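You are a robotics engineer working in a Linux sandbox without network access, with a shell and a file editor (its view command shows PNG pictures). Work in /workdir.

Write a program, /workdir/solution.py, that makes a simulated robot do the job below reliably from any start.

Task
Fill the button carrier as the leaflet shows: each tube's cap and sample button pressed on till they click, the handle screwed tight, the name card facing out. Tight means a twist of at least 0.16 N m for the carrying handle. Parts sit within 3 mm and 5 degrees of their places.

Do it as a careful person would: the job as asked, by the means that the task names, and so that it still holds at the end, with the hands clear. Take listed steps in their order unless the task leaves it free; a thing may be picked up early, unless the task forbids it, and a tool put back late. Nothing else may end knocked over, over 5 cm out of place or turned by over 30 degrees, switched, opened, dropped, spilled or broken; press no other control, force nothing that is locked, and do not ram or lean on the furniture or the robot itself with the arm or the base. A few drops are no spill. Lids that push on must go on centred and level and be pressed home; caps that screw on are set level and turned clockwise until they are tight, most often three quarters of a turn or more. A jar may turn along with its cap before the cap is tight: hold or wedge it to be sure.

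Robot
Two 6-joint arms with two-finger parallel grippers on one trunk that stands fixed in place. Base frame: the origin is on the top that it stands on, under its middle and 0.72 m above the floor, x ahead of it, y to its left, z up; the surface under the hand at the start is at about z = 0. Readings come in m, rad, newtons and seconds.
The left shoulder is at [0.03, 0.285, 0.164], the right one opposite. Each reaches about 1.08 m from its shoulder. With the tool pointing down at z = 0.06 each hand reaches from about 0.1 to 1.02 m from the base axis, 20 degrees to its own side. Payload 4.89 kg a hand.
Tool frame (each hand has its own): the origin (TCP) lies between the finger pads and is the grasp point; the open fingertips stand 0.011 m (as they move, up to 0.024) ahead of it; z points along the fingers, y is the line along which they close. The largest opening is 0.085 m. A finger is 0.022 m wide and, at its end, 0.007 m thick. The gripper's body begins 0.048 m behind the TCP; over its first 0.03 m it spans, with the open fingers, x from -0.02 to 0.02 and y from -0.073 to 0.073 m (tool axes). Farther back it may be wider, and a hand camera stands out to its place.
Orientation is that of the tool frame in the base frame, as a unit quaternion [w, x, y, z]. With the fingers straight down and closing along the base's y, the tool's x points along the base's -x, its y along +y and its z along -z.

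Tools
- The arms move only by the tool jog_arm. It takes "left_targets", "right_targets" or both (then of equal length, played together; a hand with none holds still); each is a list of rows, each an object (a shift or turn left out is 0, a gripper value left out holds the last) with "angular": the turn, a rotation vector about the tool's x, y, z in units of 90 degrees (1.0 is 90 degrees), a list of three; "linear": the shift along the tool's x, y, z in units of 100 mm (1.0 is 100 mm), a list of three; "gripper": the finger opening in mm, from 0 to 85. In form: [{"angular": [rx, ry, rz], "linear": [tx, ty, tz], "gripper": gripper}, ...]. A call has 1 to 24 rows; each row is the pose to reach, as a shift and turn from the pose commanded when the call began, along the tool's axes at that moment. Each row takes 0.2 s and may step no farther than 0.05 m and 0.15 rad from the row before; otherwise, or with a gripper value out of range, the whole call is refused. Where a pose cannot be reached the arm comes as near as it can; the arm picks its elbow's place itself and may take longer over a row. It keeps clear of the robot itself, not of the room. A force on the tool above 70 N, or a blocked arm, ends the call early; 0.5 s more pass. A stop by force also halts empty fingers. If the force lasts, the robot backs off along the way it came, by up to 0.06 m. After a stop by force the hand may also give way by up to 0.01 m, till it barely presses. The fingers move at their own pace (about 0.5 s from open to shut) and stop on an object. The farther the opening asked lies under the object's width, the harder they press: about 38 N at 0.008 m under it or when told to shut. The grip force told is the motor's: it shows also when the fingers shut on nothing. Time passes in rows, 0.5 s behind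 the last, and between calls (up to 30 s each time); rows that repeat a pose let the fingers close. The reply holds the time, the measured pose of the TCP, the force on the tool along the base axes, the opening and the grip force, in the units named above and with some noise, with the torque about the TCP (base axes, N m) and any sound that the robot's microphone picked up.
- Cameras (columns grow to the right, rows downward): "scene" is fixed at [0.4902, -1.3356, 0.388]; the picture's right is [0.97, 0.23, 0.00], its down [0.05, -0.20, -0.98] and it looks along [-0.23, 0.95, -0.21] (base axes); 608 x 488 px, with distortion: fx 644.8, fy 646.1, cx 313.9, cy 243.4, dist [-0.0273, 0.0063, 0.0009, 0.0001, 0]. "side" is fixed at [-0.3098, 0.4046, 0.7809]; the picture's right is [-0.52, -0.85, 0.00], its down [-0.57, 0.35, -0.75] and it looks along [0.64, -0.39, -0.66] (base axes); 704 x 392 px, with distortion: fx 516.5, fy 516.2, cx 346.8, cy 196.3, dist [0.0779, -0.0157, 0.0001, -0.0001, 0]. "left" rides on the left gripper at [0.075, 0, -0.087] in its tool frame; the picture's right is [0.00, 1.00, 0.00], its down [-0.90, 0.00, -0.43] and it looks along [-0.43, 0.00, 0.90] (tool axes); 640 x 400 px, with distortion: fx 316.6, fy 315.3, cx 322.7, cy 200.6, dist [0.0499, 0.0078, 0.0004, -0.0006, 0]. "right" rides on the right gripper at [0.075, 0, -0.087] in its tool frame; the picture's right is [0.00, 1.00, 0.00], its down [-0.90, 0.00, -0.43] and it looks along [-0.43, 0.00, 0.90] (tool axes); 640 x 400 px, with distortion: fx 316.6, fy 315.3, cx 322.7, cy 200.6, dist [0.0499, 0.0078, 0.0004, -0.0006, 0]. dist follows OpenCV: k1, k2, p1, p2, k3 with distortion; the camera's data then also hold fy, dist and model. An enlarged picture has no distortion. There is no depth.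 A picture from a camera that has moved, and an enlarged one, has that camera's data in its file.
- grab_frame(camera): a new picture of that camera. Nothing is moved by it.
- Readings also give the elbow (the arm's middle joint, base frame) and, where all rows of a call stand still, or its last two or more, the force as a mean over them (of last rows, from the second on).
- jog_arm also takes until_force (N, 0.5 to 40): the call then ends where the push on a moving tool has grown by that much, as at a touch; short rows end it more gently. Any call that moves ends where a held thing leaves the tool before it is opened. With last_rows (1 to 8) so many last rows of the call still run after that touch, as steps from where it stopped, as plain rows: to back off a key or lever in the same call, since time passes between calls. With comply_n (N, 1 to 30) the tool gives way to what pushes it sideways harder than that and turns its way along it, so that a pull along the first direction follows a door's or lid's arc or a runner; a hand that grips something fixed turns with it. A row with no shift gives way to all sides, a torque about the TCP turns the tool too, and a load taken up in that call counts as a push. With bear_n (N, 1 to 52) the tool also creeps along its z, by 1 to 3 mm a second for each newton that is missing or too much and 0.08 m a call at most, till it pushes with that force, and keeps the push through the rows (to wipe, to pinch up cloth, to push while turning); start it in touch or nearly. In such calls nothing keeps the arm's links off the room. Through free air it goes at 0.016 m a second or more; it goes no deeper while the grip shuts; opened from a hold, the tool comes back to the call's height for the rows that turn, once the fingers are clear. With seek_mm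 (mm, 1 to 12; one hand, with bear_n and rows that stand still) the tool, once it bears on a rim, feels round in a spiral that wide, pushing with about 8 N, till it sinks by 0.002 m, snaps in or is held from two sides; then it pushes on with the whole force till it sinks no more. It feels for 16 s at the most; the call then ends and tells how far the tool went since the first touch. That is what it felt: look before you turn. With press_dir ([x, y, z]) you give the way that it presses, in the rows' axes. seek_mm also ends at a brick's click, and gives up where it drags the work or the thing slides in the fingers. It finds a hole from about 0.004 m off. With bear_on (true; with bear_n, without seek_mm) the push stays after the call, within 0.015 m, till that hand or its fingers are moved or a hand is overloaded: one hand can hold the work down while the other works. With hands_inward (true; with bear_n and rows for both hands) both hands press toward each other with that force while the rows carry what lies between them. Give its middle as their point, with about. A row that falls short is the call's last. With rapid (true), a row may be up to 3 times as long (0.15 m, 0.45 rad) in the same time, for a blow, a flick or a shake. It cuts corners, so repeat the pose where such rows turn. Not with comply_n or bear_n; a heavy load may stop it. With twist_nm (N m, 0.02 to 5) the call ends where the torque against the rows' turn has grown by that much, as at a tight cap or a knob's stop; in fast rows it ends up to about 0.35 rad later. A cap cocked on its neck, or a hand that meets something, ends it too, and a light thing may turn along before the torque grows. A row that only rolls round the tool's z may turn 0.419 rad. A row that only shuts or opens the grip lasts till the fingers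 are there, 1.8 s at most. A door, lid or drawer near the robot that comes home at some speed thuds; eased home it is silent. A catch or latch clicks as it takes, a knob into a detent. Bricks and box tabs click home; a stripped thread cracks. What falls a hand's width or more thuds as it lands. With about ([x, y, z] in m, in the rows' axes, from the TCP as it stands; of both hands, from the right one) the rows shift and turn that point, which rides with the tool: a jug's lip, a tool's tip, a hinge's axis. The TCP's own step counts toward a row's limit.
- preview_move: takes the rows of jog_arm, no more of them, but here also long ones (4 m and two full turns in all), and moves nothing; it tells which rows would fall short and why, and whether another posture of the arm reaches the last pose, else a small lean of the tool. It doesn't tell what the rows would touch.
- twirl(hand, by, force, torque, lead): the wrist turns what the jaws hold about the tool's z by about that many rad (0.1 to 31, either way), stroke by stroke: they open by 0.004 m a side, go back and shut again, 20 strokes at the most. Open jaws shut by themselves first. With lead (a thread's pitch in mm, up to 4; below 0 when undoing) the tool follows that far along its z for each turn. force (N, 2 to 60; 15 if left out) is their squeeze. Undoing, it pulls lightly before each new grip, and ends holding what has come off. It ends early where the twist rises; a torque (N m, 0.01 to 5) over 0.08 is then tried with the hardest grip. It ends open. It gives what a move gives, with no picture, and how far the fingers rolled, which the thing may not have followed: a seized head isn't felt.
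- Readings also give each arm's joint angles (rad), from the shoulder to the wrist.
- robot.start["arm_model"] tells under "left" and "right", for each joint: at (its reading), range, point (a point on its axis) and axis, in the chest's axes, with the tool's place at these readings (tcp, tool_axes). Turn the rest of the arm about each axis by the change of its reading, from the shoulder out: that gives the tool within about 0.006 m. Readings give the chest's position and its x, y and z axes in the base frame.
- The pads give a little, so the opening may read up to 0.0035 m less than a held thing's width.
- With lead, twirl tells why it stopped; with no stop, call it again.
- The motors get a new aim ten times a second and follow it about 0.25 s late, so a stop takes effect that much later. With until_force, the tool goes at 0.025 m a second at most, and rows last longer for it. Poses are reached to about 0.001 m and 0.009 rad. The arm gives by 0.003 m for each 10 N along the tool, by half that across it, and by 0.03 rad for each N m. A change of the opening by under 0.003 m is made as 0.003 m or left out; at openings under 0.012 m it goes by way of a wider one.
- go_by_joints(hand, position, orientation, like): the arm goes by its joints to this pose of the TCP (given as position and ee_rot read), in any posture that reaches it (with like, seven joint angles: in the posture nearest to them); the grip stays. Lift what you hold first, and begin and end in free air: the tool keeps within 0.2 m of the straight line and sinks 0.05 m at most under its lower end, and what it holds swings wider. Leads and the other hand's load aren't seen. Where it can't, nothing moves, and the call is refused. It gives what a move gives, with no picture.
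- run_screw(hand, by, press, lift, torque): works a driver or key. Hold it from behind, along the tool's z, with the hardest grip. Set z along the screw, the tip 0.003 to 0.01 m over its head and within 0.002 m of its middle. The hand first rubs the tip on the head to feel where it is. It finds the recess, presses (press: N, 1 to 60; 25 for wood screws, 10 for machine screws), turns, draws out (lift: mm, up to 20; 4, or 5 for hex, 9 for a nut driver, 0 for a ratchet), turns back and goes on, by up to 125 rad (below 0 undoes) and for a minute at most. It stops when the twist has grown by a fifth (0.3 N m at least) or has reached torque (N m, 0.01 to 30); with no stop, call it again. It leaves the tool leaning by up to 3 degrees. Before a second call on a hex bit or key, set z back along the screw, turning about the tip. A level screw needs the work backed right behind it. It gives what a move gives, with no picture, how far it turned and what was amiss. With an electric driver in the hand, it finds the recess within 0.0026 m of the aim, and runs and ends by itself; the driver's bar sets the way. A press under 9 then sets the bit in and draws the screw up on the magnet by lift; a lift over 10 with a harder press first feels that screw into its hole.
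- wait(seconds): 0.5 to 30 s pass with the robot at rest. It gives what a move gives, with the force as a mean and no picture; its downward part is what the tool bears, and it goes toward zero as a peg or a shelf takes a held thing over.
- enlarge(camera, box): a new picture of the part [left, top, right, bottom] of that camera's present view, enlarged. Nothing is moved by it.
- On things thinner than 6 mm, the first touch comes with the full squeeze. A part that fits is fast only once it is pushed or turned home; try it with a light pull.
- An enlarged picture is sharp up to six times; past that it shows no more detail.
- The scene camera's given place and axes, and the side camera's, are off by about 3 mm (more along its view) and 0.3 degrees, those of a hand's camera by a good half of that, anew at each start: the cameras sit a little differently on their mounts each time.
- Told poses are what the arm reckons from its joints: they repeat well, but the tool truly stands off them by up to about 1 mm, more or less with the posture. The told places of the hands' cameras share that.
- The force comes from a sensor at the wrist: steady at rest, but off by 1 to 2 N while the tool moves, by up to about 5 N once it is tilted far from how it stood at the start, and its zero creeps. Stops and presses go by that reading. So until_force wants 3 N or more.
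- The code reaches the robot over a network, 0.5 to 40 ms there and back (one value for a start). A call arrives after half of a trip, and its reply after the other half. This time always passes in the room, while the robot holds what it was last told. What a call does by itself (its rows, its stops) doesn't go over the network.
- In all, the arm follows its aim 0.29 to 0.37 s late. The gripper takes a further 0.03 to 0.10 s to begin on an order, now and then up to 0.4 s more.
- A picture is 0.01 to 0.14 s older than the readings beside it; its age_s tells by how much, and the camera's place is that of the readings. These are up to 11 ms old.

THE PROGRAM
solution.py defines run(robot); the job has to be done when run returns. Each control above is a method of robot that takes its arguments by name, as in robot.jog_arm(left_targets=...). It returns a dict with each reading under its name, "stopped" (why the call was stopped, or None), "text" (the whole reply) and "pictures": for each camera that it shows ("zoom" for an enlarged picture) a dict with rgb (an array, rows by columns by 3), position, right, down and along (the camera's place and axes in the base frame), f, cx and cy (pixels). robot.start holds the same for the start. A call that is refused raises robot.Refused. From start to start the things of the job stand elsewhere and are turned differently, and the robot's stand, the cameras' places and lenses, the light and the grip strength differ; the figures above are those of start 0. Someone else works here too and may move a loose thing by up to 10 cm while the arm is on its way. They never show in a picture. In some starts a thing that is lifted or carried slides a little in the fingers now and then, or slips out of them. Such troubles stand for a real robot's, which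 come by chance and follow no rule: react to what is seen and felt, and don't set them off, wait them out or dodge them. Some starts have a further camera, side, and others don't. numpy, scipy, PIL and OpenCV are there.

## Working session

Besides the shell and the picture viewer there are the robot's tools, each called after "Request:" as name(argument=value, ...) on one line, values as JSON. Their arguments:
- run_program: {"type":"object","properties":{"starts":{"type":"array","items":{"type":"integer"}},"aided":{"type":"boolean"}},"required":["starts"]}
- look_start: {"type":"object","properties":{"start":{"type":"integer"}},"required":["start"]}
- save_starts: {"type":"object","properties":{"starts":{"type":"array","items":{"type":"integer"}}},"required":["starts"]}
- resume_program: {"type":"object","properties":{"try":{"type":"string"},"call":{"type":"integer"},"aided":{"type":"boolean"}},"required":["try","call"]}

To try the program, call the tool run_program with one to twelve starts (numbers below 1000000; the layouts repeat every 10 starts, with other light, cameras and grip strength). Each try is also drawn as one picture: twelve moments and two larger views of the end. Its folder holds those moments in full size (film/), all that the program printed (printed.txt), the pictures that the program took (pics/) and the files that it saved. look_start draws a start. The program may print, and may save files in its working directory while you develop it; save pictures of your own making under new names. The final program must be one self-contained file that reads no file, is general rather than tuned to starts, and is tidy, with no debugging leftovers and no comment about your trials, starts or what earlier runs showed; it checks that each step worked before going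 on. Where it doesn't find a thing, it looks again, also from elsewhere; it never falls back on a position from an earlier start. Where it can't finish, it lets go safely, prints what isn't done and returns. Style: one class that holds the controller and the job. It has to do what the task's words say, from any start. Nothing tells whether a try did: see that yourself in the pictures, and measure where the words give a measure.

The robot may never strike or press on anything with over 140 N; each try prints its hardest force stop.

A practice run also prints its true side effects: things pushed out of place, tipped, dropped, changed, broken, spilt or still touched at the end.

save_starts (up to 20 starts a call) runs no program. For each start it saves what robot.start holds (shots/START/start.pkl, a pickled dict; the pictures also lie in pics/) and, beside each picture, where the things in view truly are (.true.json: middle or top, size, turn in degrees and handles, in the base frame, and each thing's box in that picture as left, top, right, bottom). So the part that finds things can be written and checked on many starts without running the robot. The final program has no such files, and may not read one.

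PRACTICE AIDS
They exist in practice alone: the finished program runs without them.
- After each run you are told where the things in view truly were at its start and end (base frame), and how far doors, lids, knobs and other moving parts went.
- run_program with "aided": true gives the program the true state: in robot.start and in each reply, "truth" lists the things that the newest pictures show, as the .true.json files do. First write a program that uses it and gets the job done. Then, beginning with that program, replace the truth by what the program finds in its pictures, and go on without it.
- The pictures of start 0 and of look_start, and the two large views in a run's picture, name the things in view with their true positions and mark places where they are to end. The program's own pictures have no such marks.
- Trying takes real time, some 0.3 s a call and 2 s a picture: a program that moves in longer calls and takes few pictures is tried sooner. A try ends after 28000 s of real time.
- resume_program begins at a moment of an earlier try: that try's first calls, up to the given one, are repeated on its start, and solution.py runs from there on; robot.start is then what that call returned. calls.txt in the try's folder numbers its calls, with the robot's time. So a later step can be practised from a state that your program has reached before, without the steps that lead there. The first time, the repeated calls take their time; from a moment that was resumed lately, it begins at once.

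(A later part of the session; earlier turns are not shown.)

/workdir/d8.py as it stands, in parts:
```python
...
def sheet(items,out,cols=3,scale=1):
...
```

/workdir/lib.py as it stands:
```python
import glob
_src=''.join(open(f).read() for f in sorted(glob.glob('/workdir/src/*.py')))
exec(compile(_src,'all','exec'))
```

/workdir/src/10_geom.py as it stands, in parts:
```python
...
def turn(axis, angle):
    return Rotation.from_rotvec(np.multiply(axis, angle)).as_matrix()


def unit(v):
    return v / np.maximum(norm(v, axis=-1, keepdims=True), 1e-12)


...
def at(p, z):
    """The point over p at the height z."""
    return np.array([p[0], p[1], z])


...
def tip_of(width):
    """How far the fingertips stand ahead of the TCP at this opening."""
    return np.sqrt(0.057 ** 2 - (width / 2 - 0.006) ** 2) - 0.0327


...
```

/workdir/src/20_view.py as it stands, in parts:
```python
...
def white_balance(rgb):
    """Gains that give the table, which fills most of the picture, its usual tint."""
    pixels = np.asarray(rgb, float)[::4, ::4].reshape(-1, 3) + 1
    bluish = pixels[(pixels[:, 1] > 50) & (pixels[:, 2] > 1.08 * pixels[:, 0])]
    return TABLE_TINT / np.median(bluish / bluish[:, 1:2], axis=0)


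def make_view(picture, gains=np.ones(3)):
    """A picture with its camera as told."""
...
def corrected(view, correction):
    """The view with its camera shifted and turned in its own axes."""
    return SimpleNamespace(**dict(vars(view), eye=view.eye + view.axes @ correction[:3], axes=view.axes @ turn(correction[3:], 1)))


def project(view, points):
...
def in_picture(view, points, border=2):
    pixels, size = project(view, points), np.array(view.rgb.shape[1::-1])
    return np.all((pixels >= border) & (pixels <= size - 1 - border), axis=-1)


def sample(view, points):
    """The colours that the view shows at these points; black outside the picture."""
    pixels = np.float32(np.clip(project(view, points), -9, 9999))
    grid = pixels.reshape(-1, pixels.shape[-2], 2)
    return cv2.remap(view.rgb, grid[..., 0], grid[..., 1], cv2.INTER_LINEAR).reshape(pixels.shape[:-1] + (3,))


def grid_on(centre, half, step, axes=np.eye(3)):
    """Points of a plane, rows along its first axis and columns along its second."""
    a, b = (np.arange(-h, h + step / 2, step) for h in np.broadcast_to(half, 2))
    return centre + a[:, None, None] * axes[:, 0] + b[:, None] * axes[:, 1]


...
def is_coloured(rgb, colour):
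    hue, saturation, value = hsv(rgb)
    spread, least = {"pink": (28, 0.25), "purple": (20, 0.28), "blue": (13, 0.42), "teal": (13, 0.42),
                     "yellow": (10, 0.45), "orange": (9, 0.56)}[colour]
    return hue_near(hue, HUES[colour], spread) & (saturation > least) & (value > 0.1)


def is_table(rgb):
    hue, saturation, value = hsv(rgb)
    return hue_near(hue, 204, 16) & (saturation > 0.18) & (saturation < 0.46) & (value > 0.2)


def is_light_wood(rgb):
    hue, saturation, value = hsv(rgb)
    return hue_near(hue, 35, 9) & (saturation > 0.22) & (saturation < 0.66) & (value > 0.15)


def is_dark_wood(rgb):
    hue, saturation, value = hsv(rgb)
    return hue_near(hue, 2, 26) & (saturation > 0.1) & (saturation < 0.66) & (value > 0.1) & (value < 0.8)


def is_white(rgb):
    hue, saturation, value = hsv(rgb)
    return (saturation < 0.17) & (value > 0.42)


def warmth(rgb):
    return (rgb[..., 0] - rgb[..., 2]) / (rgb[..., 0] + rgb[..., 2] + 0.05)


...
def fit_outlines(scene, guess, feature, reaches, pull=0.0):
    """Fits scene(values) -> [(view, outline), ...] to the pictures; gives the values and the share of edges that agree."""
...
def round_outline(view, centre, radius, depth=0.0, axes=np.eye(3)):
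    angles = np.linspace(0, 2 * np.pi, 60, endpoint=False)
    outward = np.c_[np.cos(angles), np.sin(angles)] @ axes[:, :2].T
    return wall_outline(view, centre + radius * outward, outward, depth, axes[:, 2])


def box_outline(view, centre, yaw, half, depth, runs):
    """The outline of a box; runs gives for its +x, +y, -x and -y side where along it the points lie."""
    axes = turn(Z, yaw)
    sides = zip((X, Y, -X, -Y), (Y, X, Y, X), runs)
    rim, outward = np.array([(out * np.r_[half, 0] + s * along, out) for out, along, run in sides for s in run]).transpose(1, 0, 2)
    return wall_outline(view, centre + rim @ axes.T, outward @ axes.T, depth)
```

View /workdir/v/a.png

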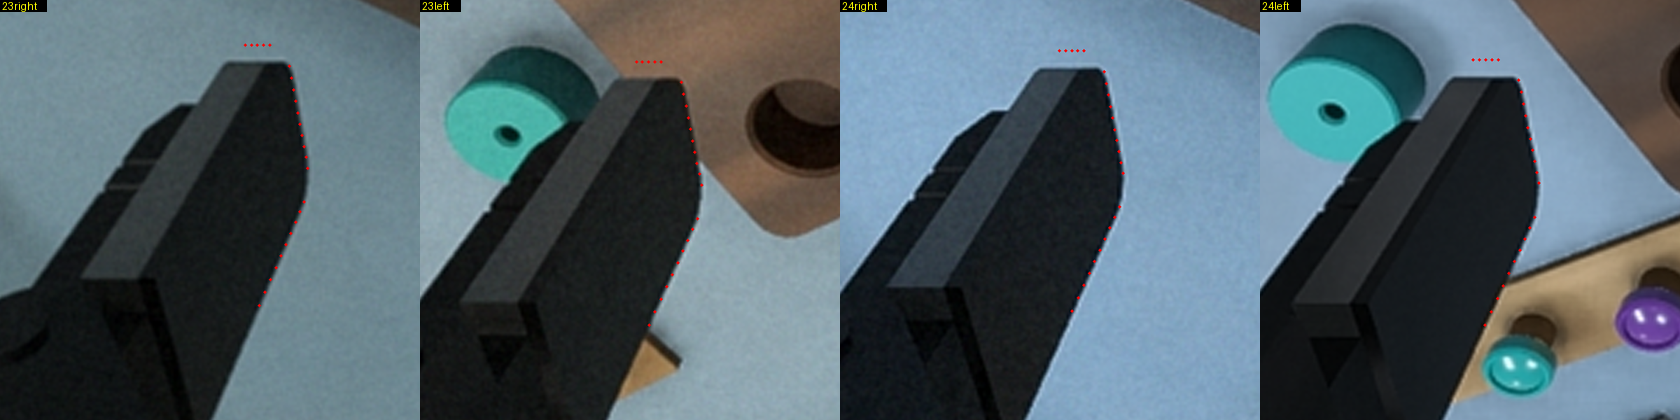

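```bash
cd /workdir; cat > t6.py <<'E'
from lib import *; from d8 import *
np.set_printoptions(precision=2,suppress=True,linewidth=170)
def finger_outline(tcp,axes,width,d=(0,0,0)):
    half,tip,side=width/2,tip_of(width)+d[1],0.011+d[2]
    rows=[]
    for s in (-1,1):
        rows+=[((x,s*half,tip),Z,X) for x in np.linspace(-0.005,0.005,8)]
        rows+=[((-side,s*half,tip-z),-X,Z) for z in np.linspace(0.006,0.022,8)]
        rows+=[((side-d[0],s*(half+y),tip-d[0]),Z,Y) for y in np.linspace(0.0015,0.0055,8)]
    p,o,t=np.array(rows).transpose(1,0,2)@axes.T
    return tcp+p,o,t
def carrier_outline(view,p,grow=0):
    l=np.linspace(-0.085,0.085,28); s=np.linspace(-0.058,0.058,20)
    return box_outline(view,np.array([p[0],p[1],0.028]),p[2],np.array([0.072,0.1])+grow,0.028,(l,s,l[np.abs(l)>0.055],s))
C={0:(210,-25),4:(160,75),8:(160,75),7:(210,25)}
R=[]
for s in range(20,30):
    D=L(s)['D']; g={h:white_balance(D[k]['pic']['rgb']) for h,k in (('right','C'),('left','D')) if k in D}
    g.setdefault('left',np.ones(3))
    p=np.r_[C.get(s%10,C[0]),0]/1000
    for h in ('right','left'):
        E=[e for k,e in D.items() if k.startswith('cal'+h)]
        V=[make_view(e['pic'],g[h]) for e in E]
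        if not V: continue
        def scene(x):
            W=[corrected(v,x[3:9]) for v in V]
            return [(w,carrier_outline(w,x[:3])) for w in W]
        x,q=fit_outlines(scene,np.r_[p,np.zeros(6)],warmth,(0.008,0.004,0.002),pull=np.r_[0,0,0,.1,.1,.1,.06,.06,.06])
        tcp,axes=E[0]['pose']; w=corrected(V[0],x[3:]); P=tcp+axes[:,2]*0.02
        eq=((P-V[0].eye)@V[0].axes-(P-w.eye)@w.axes)
        E=[e for k,e in D.items() if e['hand']==h and (k in 'ABCD' or k in [f'cal{h}{i}' for i in range(3)])]
        V=[make_view(e['pic'],g[h]) for e in E]
        def sc(y): return [(corrected(v,np.r_[y[:3],0,0,0]),finger_outline(*e['pose'],0.085,(y[3],0,0))) for e,v in zip(E,V)]
        y,qq=fit_outlines(sc,np.r_[0,0,0,0.001],lambda c:-np.sqrt(c.max(-1)),(0.005,0.002,0.0015))
        def sc2(y): return sc(np.r_[y,0.0013])
        y2,qq2=fit_outlines(sc2,np.r_[0,0,0],lambda c:-np.sqrt(c.max(-1)),(0.005,0.002,0.0015))
        print(s,h[0],eq*1e3,'|',y*1e3,round(qq,2),(y2-eq)*1e3,round(qq2,2),[round(e['width'],4) for e in E[:2]]); R.append(np.r_[y2-eq,y[3]]*1e3)
print(np.mean(R,0),np.std(R,0))
E
python3 t6.py
```

```text
20 r [ 0.24 -0.64 -0.3 ] | [0.79 0.35 0.38 1.69] 0.85 [0.52 0.67 0.72] 0.85 [0.0851, 0.0851]
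20 l [0.83 0.64 0.77] | [0.82 1.14 0.77 1.56] 0.89 [-0.07  0.22  0.06] 0.89 [0.0851, 0.0851]
21 r [-0.03  0.27 -3.38] | [ 0.56  0.   -3.12  1.46] 0.76 [ 0.57 -0.42  0.28] 0.76 [0.0853, 0.0853]
21 l [1.22 1.3  3.15] | [1.71 1.81 3.1  1.69] 0.8 [ 0.46  0.18 -0.01] 0.73 [0.0853, 0.0853]
22 r [-1.42  0.91  2.17] | [-1.13  1.26  2.12  1.44] 0.85 [ 0.3   0.2  -0.06] 0.85 [0.0851, 0.0851]
22 l [-0.34  2.05 -0.91] | [-0.73  2.04 -0.38  1.36] 0.88 [-0.4  -0.07  0.54] 0.88 [0.0851, 0.0851]
23 r [-2.09  0.83 -0.84] | [-1.97  1.37 -0.59  1.52] 0.8 [0.16 0.3  0.29] 0.8 [0.0852, 0.0852]
23 l [ 1.41 -1.04 -0.02] | [ 1.08 -0.39 -0.12  1.59] 0.92 [-0.32  0.5  -0.03] 0.9 [0.0852, 0.0852]
24 r [ 0.55  0.2  -1.03] | [ 1.29  0.52 -0.81  1.56] 0.75 [0.71 0.05 0.18] 0.77 [0.0852, 0.0852]
24 l [ 1.   -0.98  0.73] | [ 1.17 -0.16  1.08  1.66] 0.89 [0.17 0.46 0.43] 0.89 [0.0852, 0.0852]
25 r [ 0.86  0.   -1.67] | [ 1.89 -0.46 -1.5   1.59] 0.73 [ 1.04 -0.69  0.19] 0.71 [0.0853, 0.0853]
25 l [-0.2   0.15 -1.7 ] | [ 0.15  0.82 -1.58  1.46] 0.84 [0.31 0.48 0.31] 0.84 [0.0853, 0.0853]
26 r [-0.17  0.57  0.82] | [0.95 0.51 1.16 1.44] 0.78 [ 1.12 -0.18  0.34] 0.77 [0.0851, 0.0851]
26 l [-0.93  0.71 -0.33] | [-1.16  1.46  0.16  1.66] 0.94 [-0.24  0.33  0.49] 0.9 [0.0851, 0.0851]
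27 r [-0.43 -0.13 -1.67] | [-0.5   0.39 -1.46  1.45] 0.8 [-0.08  0.49  0.23] 0.8 [0.0852, 0.0852]
27 l [-1.24  0.83  1.21] | [-0.8   1.21  1.71  1.69] 0.72 [ 0.44 -0.04  0.5 ] 0.74 [0.0852, 0.0852]
28 r [-2.2  -2.36  2.37] | [-2.74 -2.24  2.07  1.6 ] 0.81 [-0.5  -0.15 -0.21] 0.81 [0.0853, 0.0853]
29 r [-0.    1.43 -1.71] | [ 0.15  2.22 -1.36  1.6 ] 0.83 [0.17 0.45 0.5 ] 0.84 [0.0853, 0.0853]
29 l [ 0.13 -1.49 -0.21] | [ 0.04 -0.8   0.17  1.7 ] 1.0 [-0.08  0.23  0.62] 1.0 [0.0853, 0.0853]
[0.23 0.16 0.28 1.56] [0.44 0.34 0.25 0.1 ]
```

```bash
cd /workdir; cat > src/30_find.py <<'E'


# ---------------------------------------------------------------- finding the things

CARRIER_HALF, CARRIER_TOP = np.array([0.072, 0.1]), 0.028
CARD_HALF = np.array([0.001, 0.042, 0.025])
ROUND = {
    "tube": SimpleNamespace(radius=0.0145, height=0.095, top=0.1, seen=0.0132, drop=0.0, wall=0.0, feature=lightness),
    "cap": SimpleNamespace(radius=0.0185, height=0.019, top=0.019, seen=0.0185, drop=0.001, wall=0.017, feature=likeness),
    "button": SimpleNamespace(radius=0.0115, height=0.013, top=0.024, seen=0.0115, drop=0.001, wall=0.003, feature=likeness),
    "handle": SimpleNamespace(radius=0.016, height=0.141, top=0.148, seen=0.016, drop=0.004, wall=0.02, feature=likeness)}


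def finger_outline(tcp, axes, width):
    half, tip = width / 2, tip_of(width)
    rows = []
    for s in (-1, 1):
        rows += [((x, s * half, tip), Z, X) for x in np.linspace(-0.005, 0.005, 8)]
        rows += [((-0.011, s * half, tip - z), -X, Z) for z in np.linspace(0.006, 0.022, 8)]
        rows += [((0.0095, s * (half + y), tip - 0.0015), Z, Y) for y in np.linspace(0.0015, 0.0055, 8)]
    points, outward, tangent = np.array(rows).transpose(1, 0, 2) @ axes.T
    return tcp + points, outward, tangent


def ring_share(mask, inner, outer):
    """For each cell: the share of the ring around it, given in cells, that lies in the mask."""
    n = int(outer)
    r = np.hypot(*np.mgrid[-n:n + 1, -n:n + 1])
    ring = np.float32((r >= inner) & (r <= outer))
    return cv2.filter2D(np.float32(mask), -1, ring / ring.sum(), borderType=cv2.BORDER_CONSTANT)


def is_part(rgb, kind, colour):
    return is_white(rgb) if kind == "tube" else is_dark_wood(rgb) if kind == "handle" else is_coloured(rgb, colour)


def find_round(view, kind, colour, top, half):
    """Places near top (the middle of its top face) where such a round part shows, the likeliest first."""
    shape = ROUND[kind]
    step, below = shape.radius / 9, (shape.drop + shape.wall / 2) * Z
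    points = grid_on(top - below, np.add(half, 2 * shape.radius), step)
    rgb = sample(view, points)
    mask = is_part(rgb, kind, colour)
    inner, outer = (3, 8) if kind == "cap" else (0, 7)
    score = ring_share(mask, inner, outer) - ring_share(mask | ~in_picture(view, points), 12, 15)
    if kind in ("cap", "button") and top[2] < 0.03:
        score *= np.minimum(ring_share(is_table(rgb) | is_light_wood(rgb), 13, 17) / 0.45, 1)
    score[:17], score[-17:], score[:, :17], score[:, -17:] = 0, 0, 0, 0
    found = []
    while score.max() > 0.5 and len(found) < 12:
        best = points.reshape(-1, 3)[score.argmax()]
        found.append(best + below)
        score[norm(points - best, axis=-1) < 2 * shape.radius] = 0
    return found


def fit_round(view, kind, top, axes=np.eye(3), reach=0.005):
    """The middle of a round part's top face, from its outline; None if the outline isn't there."""
    shape = ROUND[kind]

    def scene(v):
        centre = top + axes @ [v[0], v[1], -shape.drop]
        return [(view, round_outline(view, centre, shape.seen + v[2], shape.wall, axes))]

    v, share = fit_outlines(scene, np.zeros(3), shape.feature, (reach, 0.003, 0.002), pull=[0, 0, 2])
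    fit_round.last = v, share
    return top + axes @ [v[0], v[1], 0] if share > 0.45 and abs(v[2]) < 0.0015 else None


def label_votes(view, top):
    """How much of each colour the side of a tube shows."""
    toward = unit((view.eye - top) * [1, 1, 0])
    side = np.array([turn(Z, a) @ toward for a in np.linspace(-0.7, 0.7, 7)])
    points = top + 0.0145 * side - np.linspace(0.02, 0.055, 12)[:, None, None] * Z
    slant = norm((view.eye - top)[:2]) / (view.eye - top)[2]
    return np.array([is_coloured(sample(view, points), colour).mean() for colour in HUES]) * (0.12 < slant < 0.9)


def carrier_outline(view, place):
    long, short = np.linspace(-0.085, 0.085, 28), np.linspace(-0.058, 0.058, 20)
    return box_outline(view, at(place, CARRIER_TOP), place[2], CARRIER_HALF, CARRIER_TOP, (long, short, long[np.abs(long) > 0.055], short))


def fit_carrier(view, place, reach=0.008):
    """The carrier's x, y and yaw, with its card holder on its -x side; None if it isn't near place."""
    place, share = fit_outlines(lambda v: [(view, carrier_outline(view, v))], place, warmth, (reach, 0.004, 0.002))
    fit_carrier.last = share
    return place if share > 0.4 else None


def find_carrier(view, near, half):
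    step = 0.003
    points = grid_on(at(near, CARRIER_TOP), half + 0.14, step)
    rgb = sample(view, points)
    wood = np.float32(is_dark_wood(rgb)) - is_table(rgb) + 0.3 * (warmth(rgb) > 0)
    cells = grid_on(np.zeros(3), 0.135, step)
    best = []
    for yaw in np.radians(np.arange(-90, 90, 4)):
        beyond = (np.abs(cells @ turn(Z, yaw))[..., :2] - CARRIER_HALF).max(-1)
        score = cv2.matchTemplate(np.float32(wood), np.float32((beyond < 0) - 1.5 * ((beyond >= 0) & (beyond < 0.012))), cv2.TM_CCORR)
        row, column = np.unravel_index(score.argmax(), score.shape)
        best.append((score.max(), *points[row + len(cells) // 2, column + len(cells) // 2, :2], yaw))
    place = fit_carrier(view, np.array(max(best)[1:]))
    if place is None:
        return None
    axes = turn(Z, place[2])
    brass = [1 - is_table(sample(view, grid_on(at(place, 0.02) + s * 0.083 * axes[:, 0], (0.003, 0.04), 0.002, axes))).mean() for s in (-1, 1)]
    return place + [0, 0, np.pi * (brass[1] > brass[0] + 0.4)]
E
cat > t7.py <<'E'
from lib import *; from d8 import *
import time
np.set_printoptions(precision=1,suppress=True,linewidth=190)
def views(s):
    d=L(s); D=d['D']; g={h:white_balance(D[k]['pic']['rgb']) for h,k in (('right','C'),('left','D' if 'D' in D else 'calleft3'))}
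    V={k:make_view(e['pic'],g[e['hand']]) for k,e in D.items()}
    for h in ('left','right'):
        K=[k for k,e in D.items() if e['hand']==h and (k in 'ABCD' or k in [f'cal{h}{i}' for i in range(3)])]
        y,q=fit_outlines(lambda y:[(corrected(V[k],np.r_[y,0,0,0]),finger_outline(*D[k]['pose'],0.085)) for k in K],np.zeros(3),lambda c:-np.sqrt(c.max(-1)),(0.005,0.002,0.0015))
        for k,e in D.items():
            if e['hand']==h: V[k]=corrected(V[k],np.r_[y,0,0,0])
    return V,d['T'],D
if __name__=='__main__':
  for s in range(20,30):
    V,T,D=views(s); t=time.time()
    p=find_carrier(V['C'],np.array([0.2,0,0]),0.15); print(s,'carrier',None if p is None else p*[1e3,1e3,57.3],round(fit_carrier.last,2),round(time.time()-t,1))
    for kind,nm in (('cap','cap'),('button','sample button')):
        line=kind
        for c in HUES:
            line+=f' | {c[:2]}'
            for k in 'AC':
                F=find_round(V[k],kind,c,np.array([0.2,-0.2,ROUND[kind].top]),(0.3,0.45)); tr=T.get(f'{c} {nm}')
                line+=' '+k+':'
                for f in F:
                    f2=fit_round(V[k],kind,f)
                    line+=(f'{norm((f2-tr["centre"])[:2])*1e3:.0f}' if tr else f'({f2[0]*1e3:.0f},{f2[1]*1e3:.0f})') if f2 is not None else 'x'
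                    line+=','
        print('  ',line)
    F=find_round(V['C'],'handle',None,np.array([0.1,0.2,0.148]),0.3); c=T['name card']; a=np.radians(c['yaw']); kn=c['centre']+0.115*np.array([np.cos(a),np.sin(a),0])
    print('   knob',[((f-kn)[:2]*1e3,fit_round(V['C'],'handle',f) is not None) for f in F])
    if 'D' in V:
        F=[fit_round(V['D'],'tube',f) for f in find_round(V['D'],'tube',None,np.array([0.3,0.25,0.1]),0.3)]
        print('   tubes',[None if f is None else (list(HUES)[label_votes(V['D'],f).argmax()][:2],round(label_votes(V['D'],f).max(),1),round(norm((f-T[list(HUES)[label_votes(V['D'],f).argmax()]+' button tube']['centre'])[:2])*1e3)) for f in F])
    line='   close'
    for k in V:
        if k in T:
            kind=k.split()[-1]; F=find_round(V[k],kind,k.split()[0],at(T[k]['centre'],ROUND[kind].top),0.02); f=fit_round(V[k],kind,F[0]) if F else None
            line+=f' {kind}'+(' none' if f is None else f'{(f-T[k]["centre"])[:2]*1e3} r{fit_round.last[0][2]*1e3:.1f} q{fit_round.last[1]:.1f}')
        if k=='knob':
            F=find_round(V[k],'handle',None,at(kn,0.148),0.02); f=fit_round(V[k],'handle',F[0]) if F else None
            line+=f' knob'+(' none' if f is None else f'{(f-kn)[:2]*1e3} r{fit_round.last[0][2]*1e3:.1f} q{fit_round.last[1]:.1f}')
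    print(line)
E
time python3 t7.py 2>&1 | sed 's/np.float64//g; s/array//g'
```

```text
20 carrier [206.6 -27.   -0. ] 0.56 0.1
   cap | pi A:2,x, C:4, | pu A:3, C:4, | bl A: C:4, | te A:1, C:3, | ye A:3,x, C:4,x, | or A: C:x,
   button | pi A:2,x, C:x,x,x, | pu A:(295,-197),x, C:x,x, | bl A:3,x, C:x,x,x, | te A:1,x,x, C:x, | ye A:3,x,x,x, C:5,x,379,x, | or A:(303,-346), C:x,(301,-348),
   knob [(([-5.7,  8.3]), False), (([  79.7, -114.3]), False), (([ 113.4, -244.1]), False)]
   tubes [('or', (0.1), 0), ('bl', (0.4), 0), ('pu', (0.6), 1), ('pi', (0.7), 0), ('te', (0.5), 1), ('ye', (0.8), 1), None, None, None, None, None, None]
   close cap[-0.1  0.6] r-0.4 q1.0 cap[-1.2  1.4] r-0.4 q1.0 button none button none tube[-0.1  0.1] r-0.2 q1.0 tube[-0.2  0.8] r-0.2 q1.0 knob none
21 carrier [210.3 -25.5   0.5] 0.58 0.1
   cap | pi A:1, C:2, | pu A:2, C:2, | bl A: C:2, | te A:1, C: | ye A:x, C:2,x,x, | or A:x, C:x,
   button | pi A:1,x,x, C:2,x,x, | pu A:(307,-207),x,x, C:x,x, | bl A:2,x, C:x,x, | te A:x,x,x, C:x,x, | ye A:2,x, C:2,x,x,x,x,x, | or A:(298,-355), C:x,x,
   knob [(([-4.9,  6.1]), True), (([  94.7, -121.9]), False), (([ 181.8, -120.1]), False), (([ 181.8, -161. ]), False)]
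   tubes [('bl', (0.6), 2), ('or', (0.4), 1), ('pu', (0.6), 2), ('ye', (0.7), 1), ('pi', (0.7), 1), ('te', (0.5), 1), None, None, None, None, None, None]
   close cap[1.2 0.2] r-0.4 q1.0 cap[1.2 0.5] r-1.1 q1.0 button[ 0.8 -0.2] r-0.0 q1.0 button none tube[ 0.2 -0.6] r-0.1 q1.0 tube[-0.  -0.2] r-0.2 q1.0 knob none
22 carrier [209.3 -24.6   0.4] 0.81 0.1
   cap | pi A:0,x, C:1, | pu A:x, C:1, | bl A:1, C: | te A: C:1, | ye A:x, C:0, | or A: C:
   button | pi A:0,x, C:x, | pu A:(323,-127),x, C:(323,-126),x,x, | bl A:1,x, C:1, | te A:0,x, C:2,x,x, | ye A:x, C:x,x, | or A:(333,-276), C:
   knob [(([-6. , -0.3]), False)]
   tubes [('pi', (0.0), 70), ('pi', (0.5), 1), ('bl', (0.5), 1), ('pu', (0.5), 2), ('pi', (0.0), 68), ('pi', (0.0), 98), None, None, None, None, None, None]
   close cap[0.1 0.2] r-0.5 q1.0 cap[-0.5  1.3] r-0.7 q0.8 button[0.1 1.3] r-0.1 q1.0 button none tube[0.3 0.5] r-0.1 q1.0 tube[0.7 0.4] r-0.2 q1.0 knob none
23 carrier [208.3 -26.9  -0.1] 0.62 0.1
   cap | pi A:2,x, C:2,x, | pu A:2, C:2, | bl A: C:2, | te A:2, C: | ye A:2, C:3,x, | or A:x, C:(72,-120),
   button | pi A:1,x, C:3,x,x, | pu A:(308,-230),x,x, C:x,x, | bl A:1, C:x,x, | te A:x,x,x, C: | ye A:2,x,x,x, C:x,x,x, | or A:(316,-379), C:(315,-379),x,
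   knob [(([-3.8,  5.8]), True), (([  12.2, -284. ]), False), (([  12.2, -237.7]), False)]
   tubes [('or', (0.1), 1), ('pi', (0.0), 96), ('pi', (0.7), 1), ('pu', (0.5), 1), ('ye', (0.8), 1), ('te', (0.5), 1), None, None, None, None, None, None]
   close cap[0.5 0.7] r-0.7 q1.0 cap[ 0.7 -0. ] r-0.6 q0.8 button[-0.1  1.3] r0.0 q1.0 button[0.3 0.2] r-0.1 q1.0 tube[-0.1 -0.3] r-0.0 q1.0 tube[0.1 0.4] r-0.1 q1.0 knob none
24 carrier [158.4  74.9   0.2] 0.62 0.1
   cap | pi A:2, C:2, | pu A:2, C:2, | bl A: C:2, | te A:2, C:2, | ye A:x, C:3,x, | or A: C:(67,-120),
   button | pi A:3,x,x, C:1,x,x, | pu A:(271,-69),x, C:(270,-67),x,x, | bl A:1, C:x,x,x, | te A:3,x,x, C:2,x,x, | ye A:x, C:459,x,x,x,x,x, | or A:x, C:x,
   knob [(([-10.8,   7.6]), False), (([ 154.6, -175.5]), False)]
   tubes [('pi', (0.0), 70), ('pi', (0.7), 1), ('bl', (0.1), 1), ('ye', (0.8), 0), ('te', (0.4), 1), ('pu', (0.5), 2), None, None, None, None, None, None]
   close cap[-0.6  0.2] r-1.1 q1.0 cap[-0.  -0.2] r-0.4 q1.0 button[ 0.9 -0.9] r-1.4 q0.6 button[-0.3 -1. ] r0.0 q1.0 tube[-0.3  0.1] r-0.2 q1.0 tube[-0.3 -0.2] r-0.1 q1.0 knob none
25 carrier [209.4 -25.9   0.5] 0.6 0.1
   cap | pi A:1,x, C:1,x, | pu A:x, C:0, | bl A: C:2, | te A:1, C:1, | ye A: C:2, | or A:(190,-180), C:
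   button | pi A:1,x, C:1,x,x, | pu A:(318,-251),x, C:x,x, | bl A:x, C:323,x,x, | te A:x,x,x, C:x,x, | ye A:x, C:x,x, | or A:(306,-399),x, C:(305,-399),
   knob [(([-6.5,  2. ]), False), (([139.2, -95.8]), False), (([224.6, -95.8]), False), (([ 141. , -229.2]), False), (([ 142.8, -188.3]), False), (([ 224.6, -138.5]), False), (([ 226.4, -227.4]), False), (([ 142.8, -138.5]), False)]
   tubes [('or', (0.1), 1), ('ye', (0.6), 1), ('pi', (0.7), 2), ('pu', (0.6), 2), ('bl', (0.6), 2), ('te', (0.3), 2), None, None, None, None, None, None]
   close cap[-0.1  0.2] r-0.7 q0.8 cap[ 1.1 -0.7] r-1.0 q1.0 button[ 1.  -0.1] r-0.1 q1.0 button none tube[ 0.1 -0. ] r-0.1 q1.0 tube[0.2 0.8] r-0.1 q1.0 knob none
26 carrier [210.4 -25.5   0.3] 0.62 0.1
   cap | pi A:1,x, C:2, | pu A:x, C:2, | bl A:1, C:2, | te A:2, C:2, | ye A:x, C:3,x, | or A:(192,-231),x, C:(193,-231),
   button | pi A:1,x, C:x, | pu A:(337,-222),x,x, C:x,x, | bl A:x,x,x, C:x,x, | te A:x,x, C:x,x, | ye A:2, C:x,x,x,x,x,x, | or A:(335,-371),x, C:x,x,
   knob [(([-5.,  2.]), False), (([119.5, -69.1]), False)]
   tubes [('pi', (0.7), 3), ('pu', (0.6), 3), ('or', (0.1), 2), ('bl', (0.3), 3), ('ye', (0.8), 3), ('te', (0.5), 3), None, None, None]
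   close cap[ 0.2 -0.6] r-0.6 q1.0 cap[0.8 0.3] r-0.6 q1.0 button[-0.2  0.1] r-0.1 q1.0 button none tube[0.8 0.2] r-0.1 q1.0 tube[0.3 0.7] r-0.1 q1.0 knob none
27 carrier [209.   23.9   0.2] 0.68 0.1
   cap | pi A:1,x, C:1, | pu A:1, C:1, | bl A: C:2, | te A:2, C:2, | ye A:2,x, C:2,x, | or A:x, C:(50,-103),
   button | pi A:1,x,x, C:x, | pu A:(303,-171),x, C:(303,-169),x,x, | bl A:1, C:1,x,x, | te A:2,x,x, C:x, | ye A:1,x,x, C:x,x,x,x,x, | or A:(295,-320), C:x,x,
   knob [(([  38.2, -321.5]), False)]
   tubes [('pi', (0.0), 71), ('pi', (0.0), 97), ('pu', (0.4), 2), ('te', (0.2), 1), ('pi', (0.6), 1), ('ye', (0.6), 1), None, None, None, None, None, None]
   close cap[ 0.6 -0.3] r-0.6 q0.8 cap[ 0.7 -0.2] r-1.1 q1.0 button[0.5 0.1] r0.0 q1.0 button[0.3 0.2] r-0.1 q1.0 tube[-0.5 -0.4] r-0.1 q1.0 tube[-0.3 -0.7] r-0.2 q1.0 knob none
28 carrier [160.1  74.6   0.2] 0.74 0.1
   cap | pi A:1, C:x, | pu A:1, C:1, | bl A:2, C:0, | te A:2, C:1, | ye A:x, C:1, | or A: C:(32,-106),
   button | pi A:3,x, C:x,x, | pu A:(268,-124),x, C:(267,-122),x,x, | bl A:1,x,x, C:1,x,x, | te A:3,x,x, C:x,x, | ye A:2,x, C:x,x,x,x,x,x, | or A:(261,-274), C:x,
   knob [(([-7.4,  7.2]), False), (([ 209.5, -190.1]), False), (([209.5, -62.1]), False), (([ 124.1, -190.1]), False)]
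   tubes [('pi', (0.9), 1), ('pu', (0.7), 2), ('ye', (0.9), 1), ('or', (0.6), 1), ('bl', (0.7), 2), ('te', (0.6), 1), None, None, None, None, None, None]
   close cap[-0.2  1.4] r-0.6 q0.8 cap[0.3 1.4] r-1.1 q1.0 button[1.4 0.5] r-0.1 q1.0 button none tube[0.1 0.1] r-0.1 q1.0 tube[-0.1  0.6] r-0.1 q1.0
29 carrier [208.4 -27.1   0.5] 0.56 0.1
   cap | pi A:3,x, C:3, | pu A:x, C:2, | bl A:2, C: | te A:1, C:2, | ye A:3,x, C:3, | or A:(134,-187), C:x,
   button | pi A:2,x, C:5,x,x, | pu A:(296,-225),x,x, C:x,x, | bl A:x,x,x, C: | te A:x,x,x, C:x,x, | ye A:2,x, C:x,x,x,x, | or A:(307,-372),x, C:x,x,
   knob [(([-2.4,  2.5]), True), (([ 107.8, -136.2]), False), (([ 193.2, -138. ]), False), (([ 193.2, -269.5]), False), (([ 107.8, -269.5]), False), (([ 109.6, -226.9]), False), (([ 193.2, -178.9]), False)]
   close cap[-0.7 -1.2] r-0.9 q1.0 cap[-1.3  0.2] r-1.0 q1.0 button[-0.2 -0.5] r-0.0 q1.0 button none tube[-0.3 -0.5] r-0.0 q1.0 tube[-0.  -0.1] r0.0 q1.0 knob[0.6 0.4] r-0.1 q0.8
real	0m29.963s
user	0m30.656s
sys	0m0.698s
```

```bash
cd /workdir; cat > t8.py <<'E'
from t7 import *
ims=[]
for s in (20,21,24,27,29):
    V,T,D=views(s); c=T['name card']; a=np.radians(c['yaw']); kn=c['centre']+0.115*np.array([np.cos(a),np.sin(a),0])
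    for k in V:
        if (k in T and 'tube' not in k) or k=='knob':
            kind='handle' if k=='knob' else k.split()[-1]; sh=ROUND[kind]; P=at(kn if k=='knob' else T[k]['centre'],sh.top)
            v=V[k]; im=D[k]['pic']['rgb'].copy(); u0=project(v,P); r=norm(project(v,P+0.028*v.axes[:,0])-u0); z=150/r
            M=np.array([[z,0,150-z*u0[0]],[0,z,150-z*u0[1]]]); im=cv2.warpAffine(im,M,(300,300),flags=cv2.INTER_CUBIC)
            for u in project(v,round_outline(v,P-sh.drop*Z,sh.seen,sh.wall)[0])[::2]: cv2.circle(im,tuple(int(round(x)) for x in M@np.r_[u,1]),1,(255,0,0),-1)
            ims.append((f'{s} {np.degrees(np.arccos(unit(v.eye-P)[2])):.0f}deg',im))
sheet(ims,'v/a.png',5)
E
python3 t8.py
```

```text
(no output)
```

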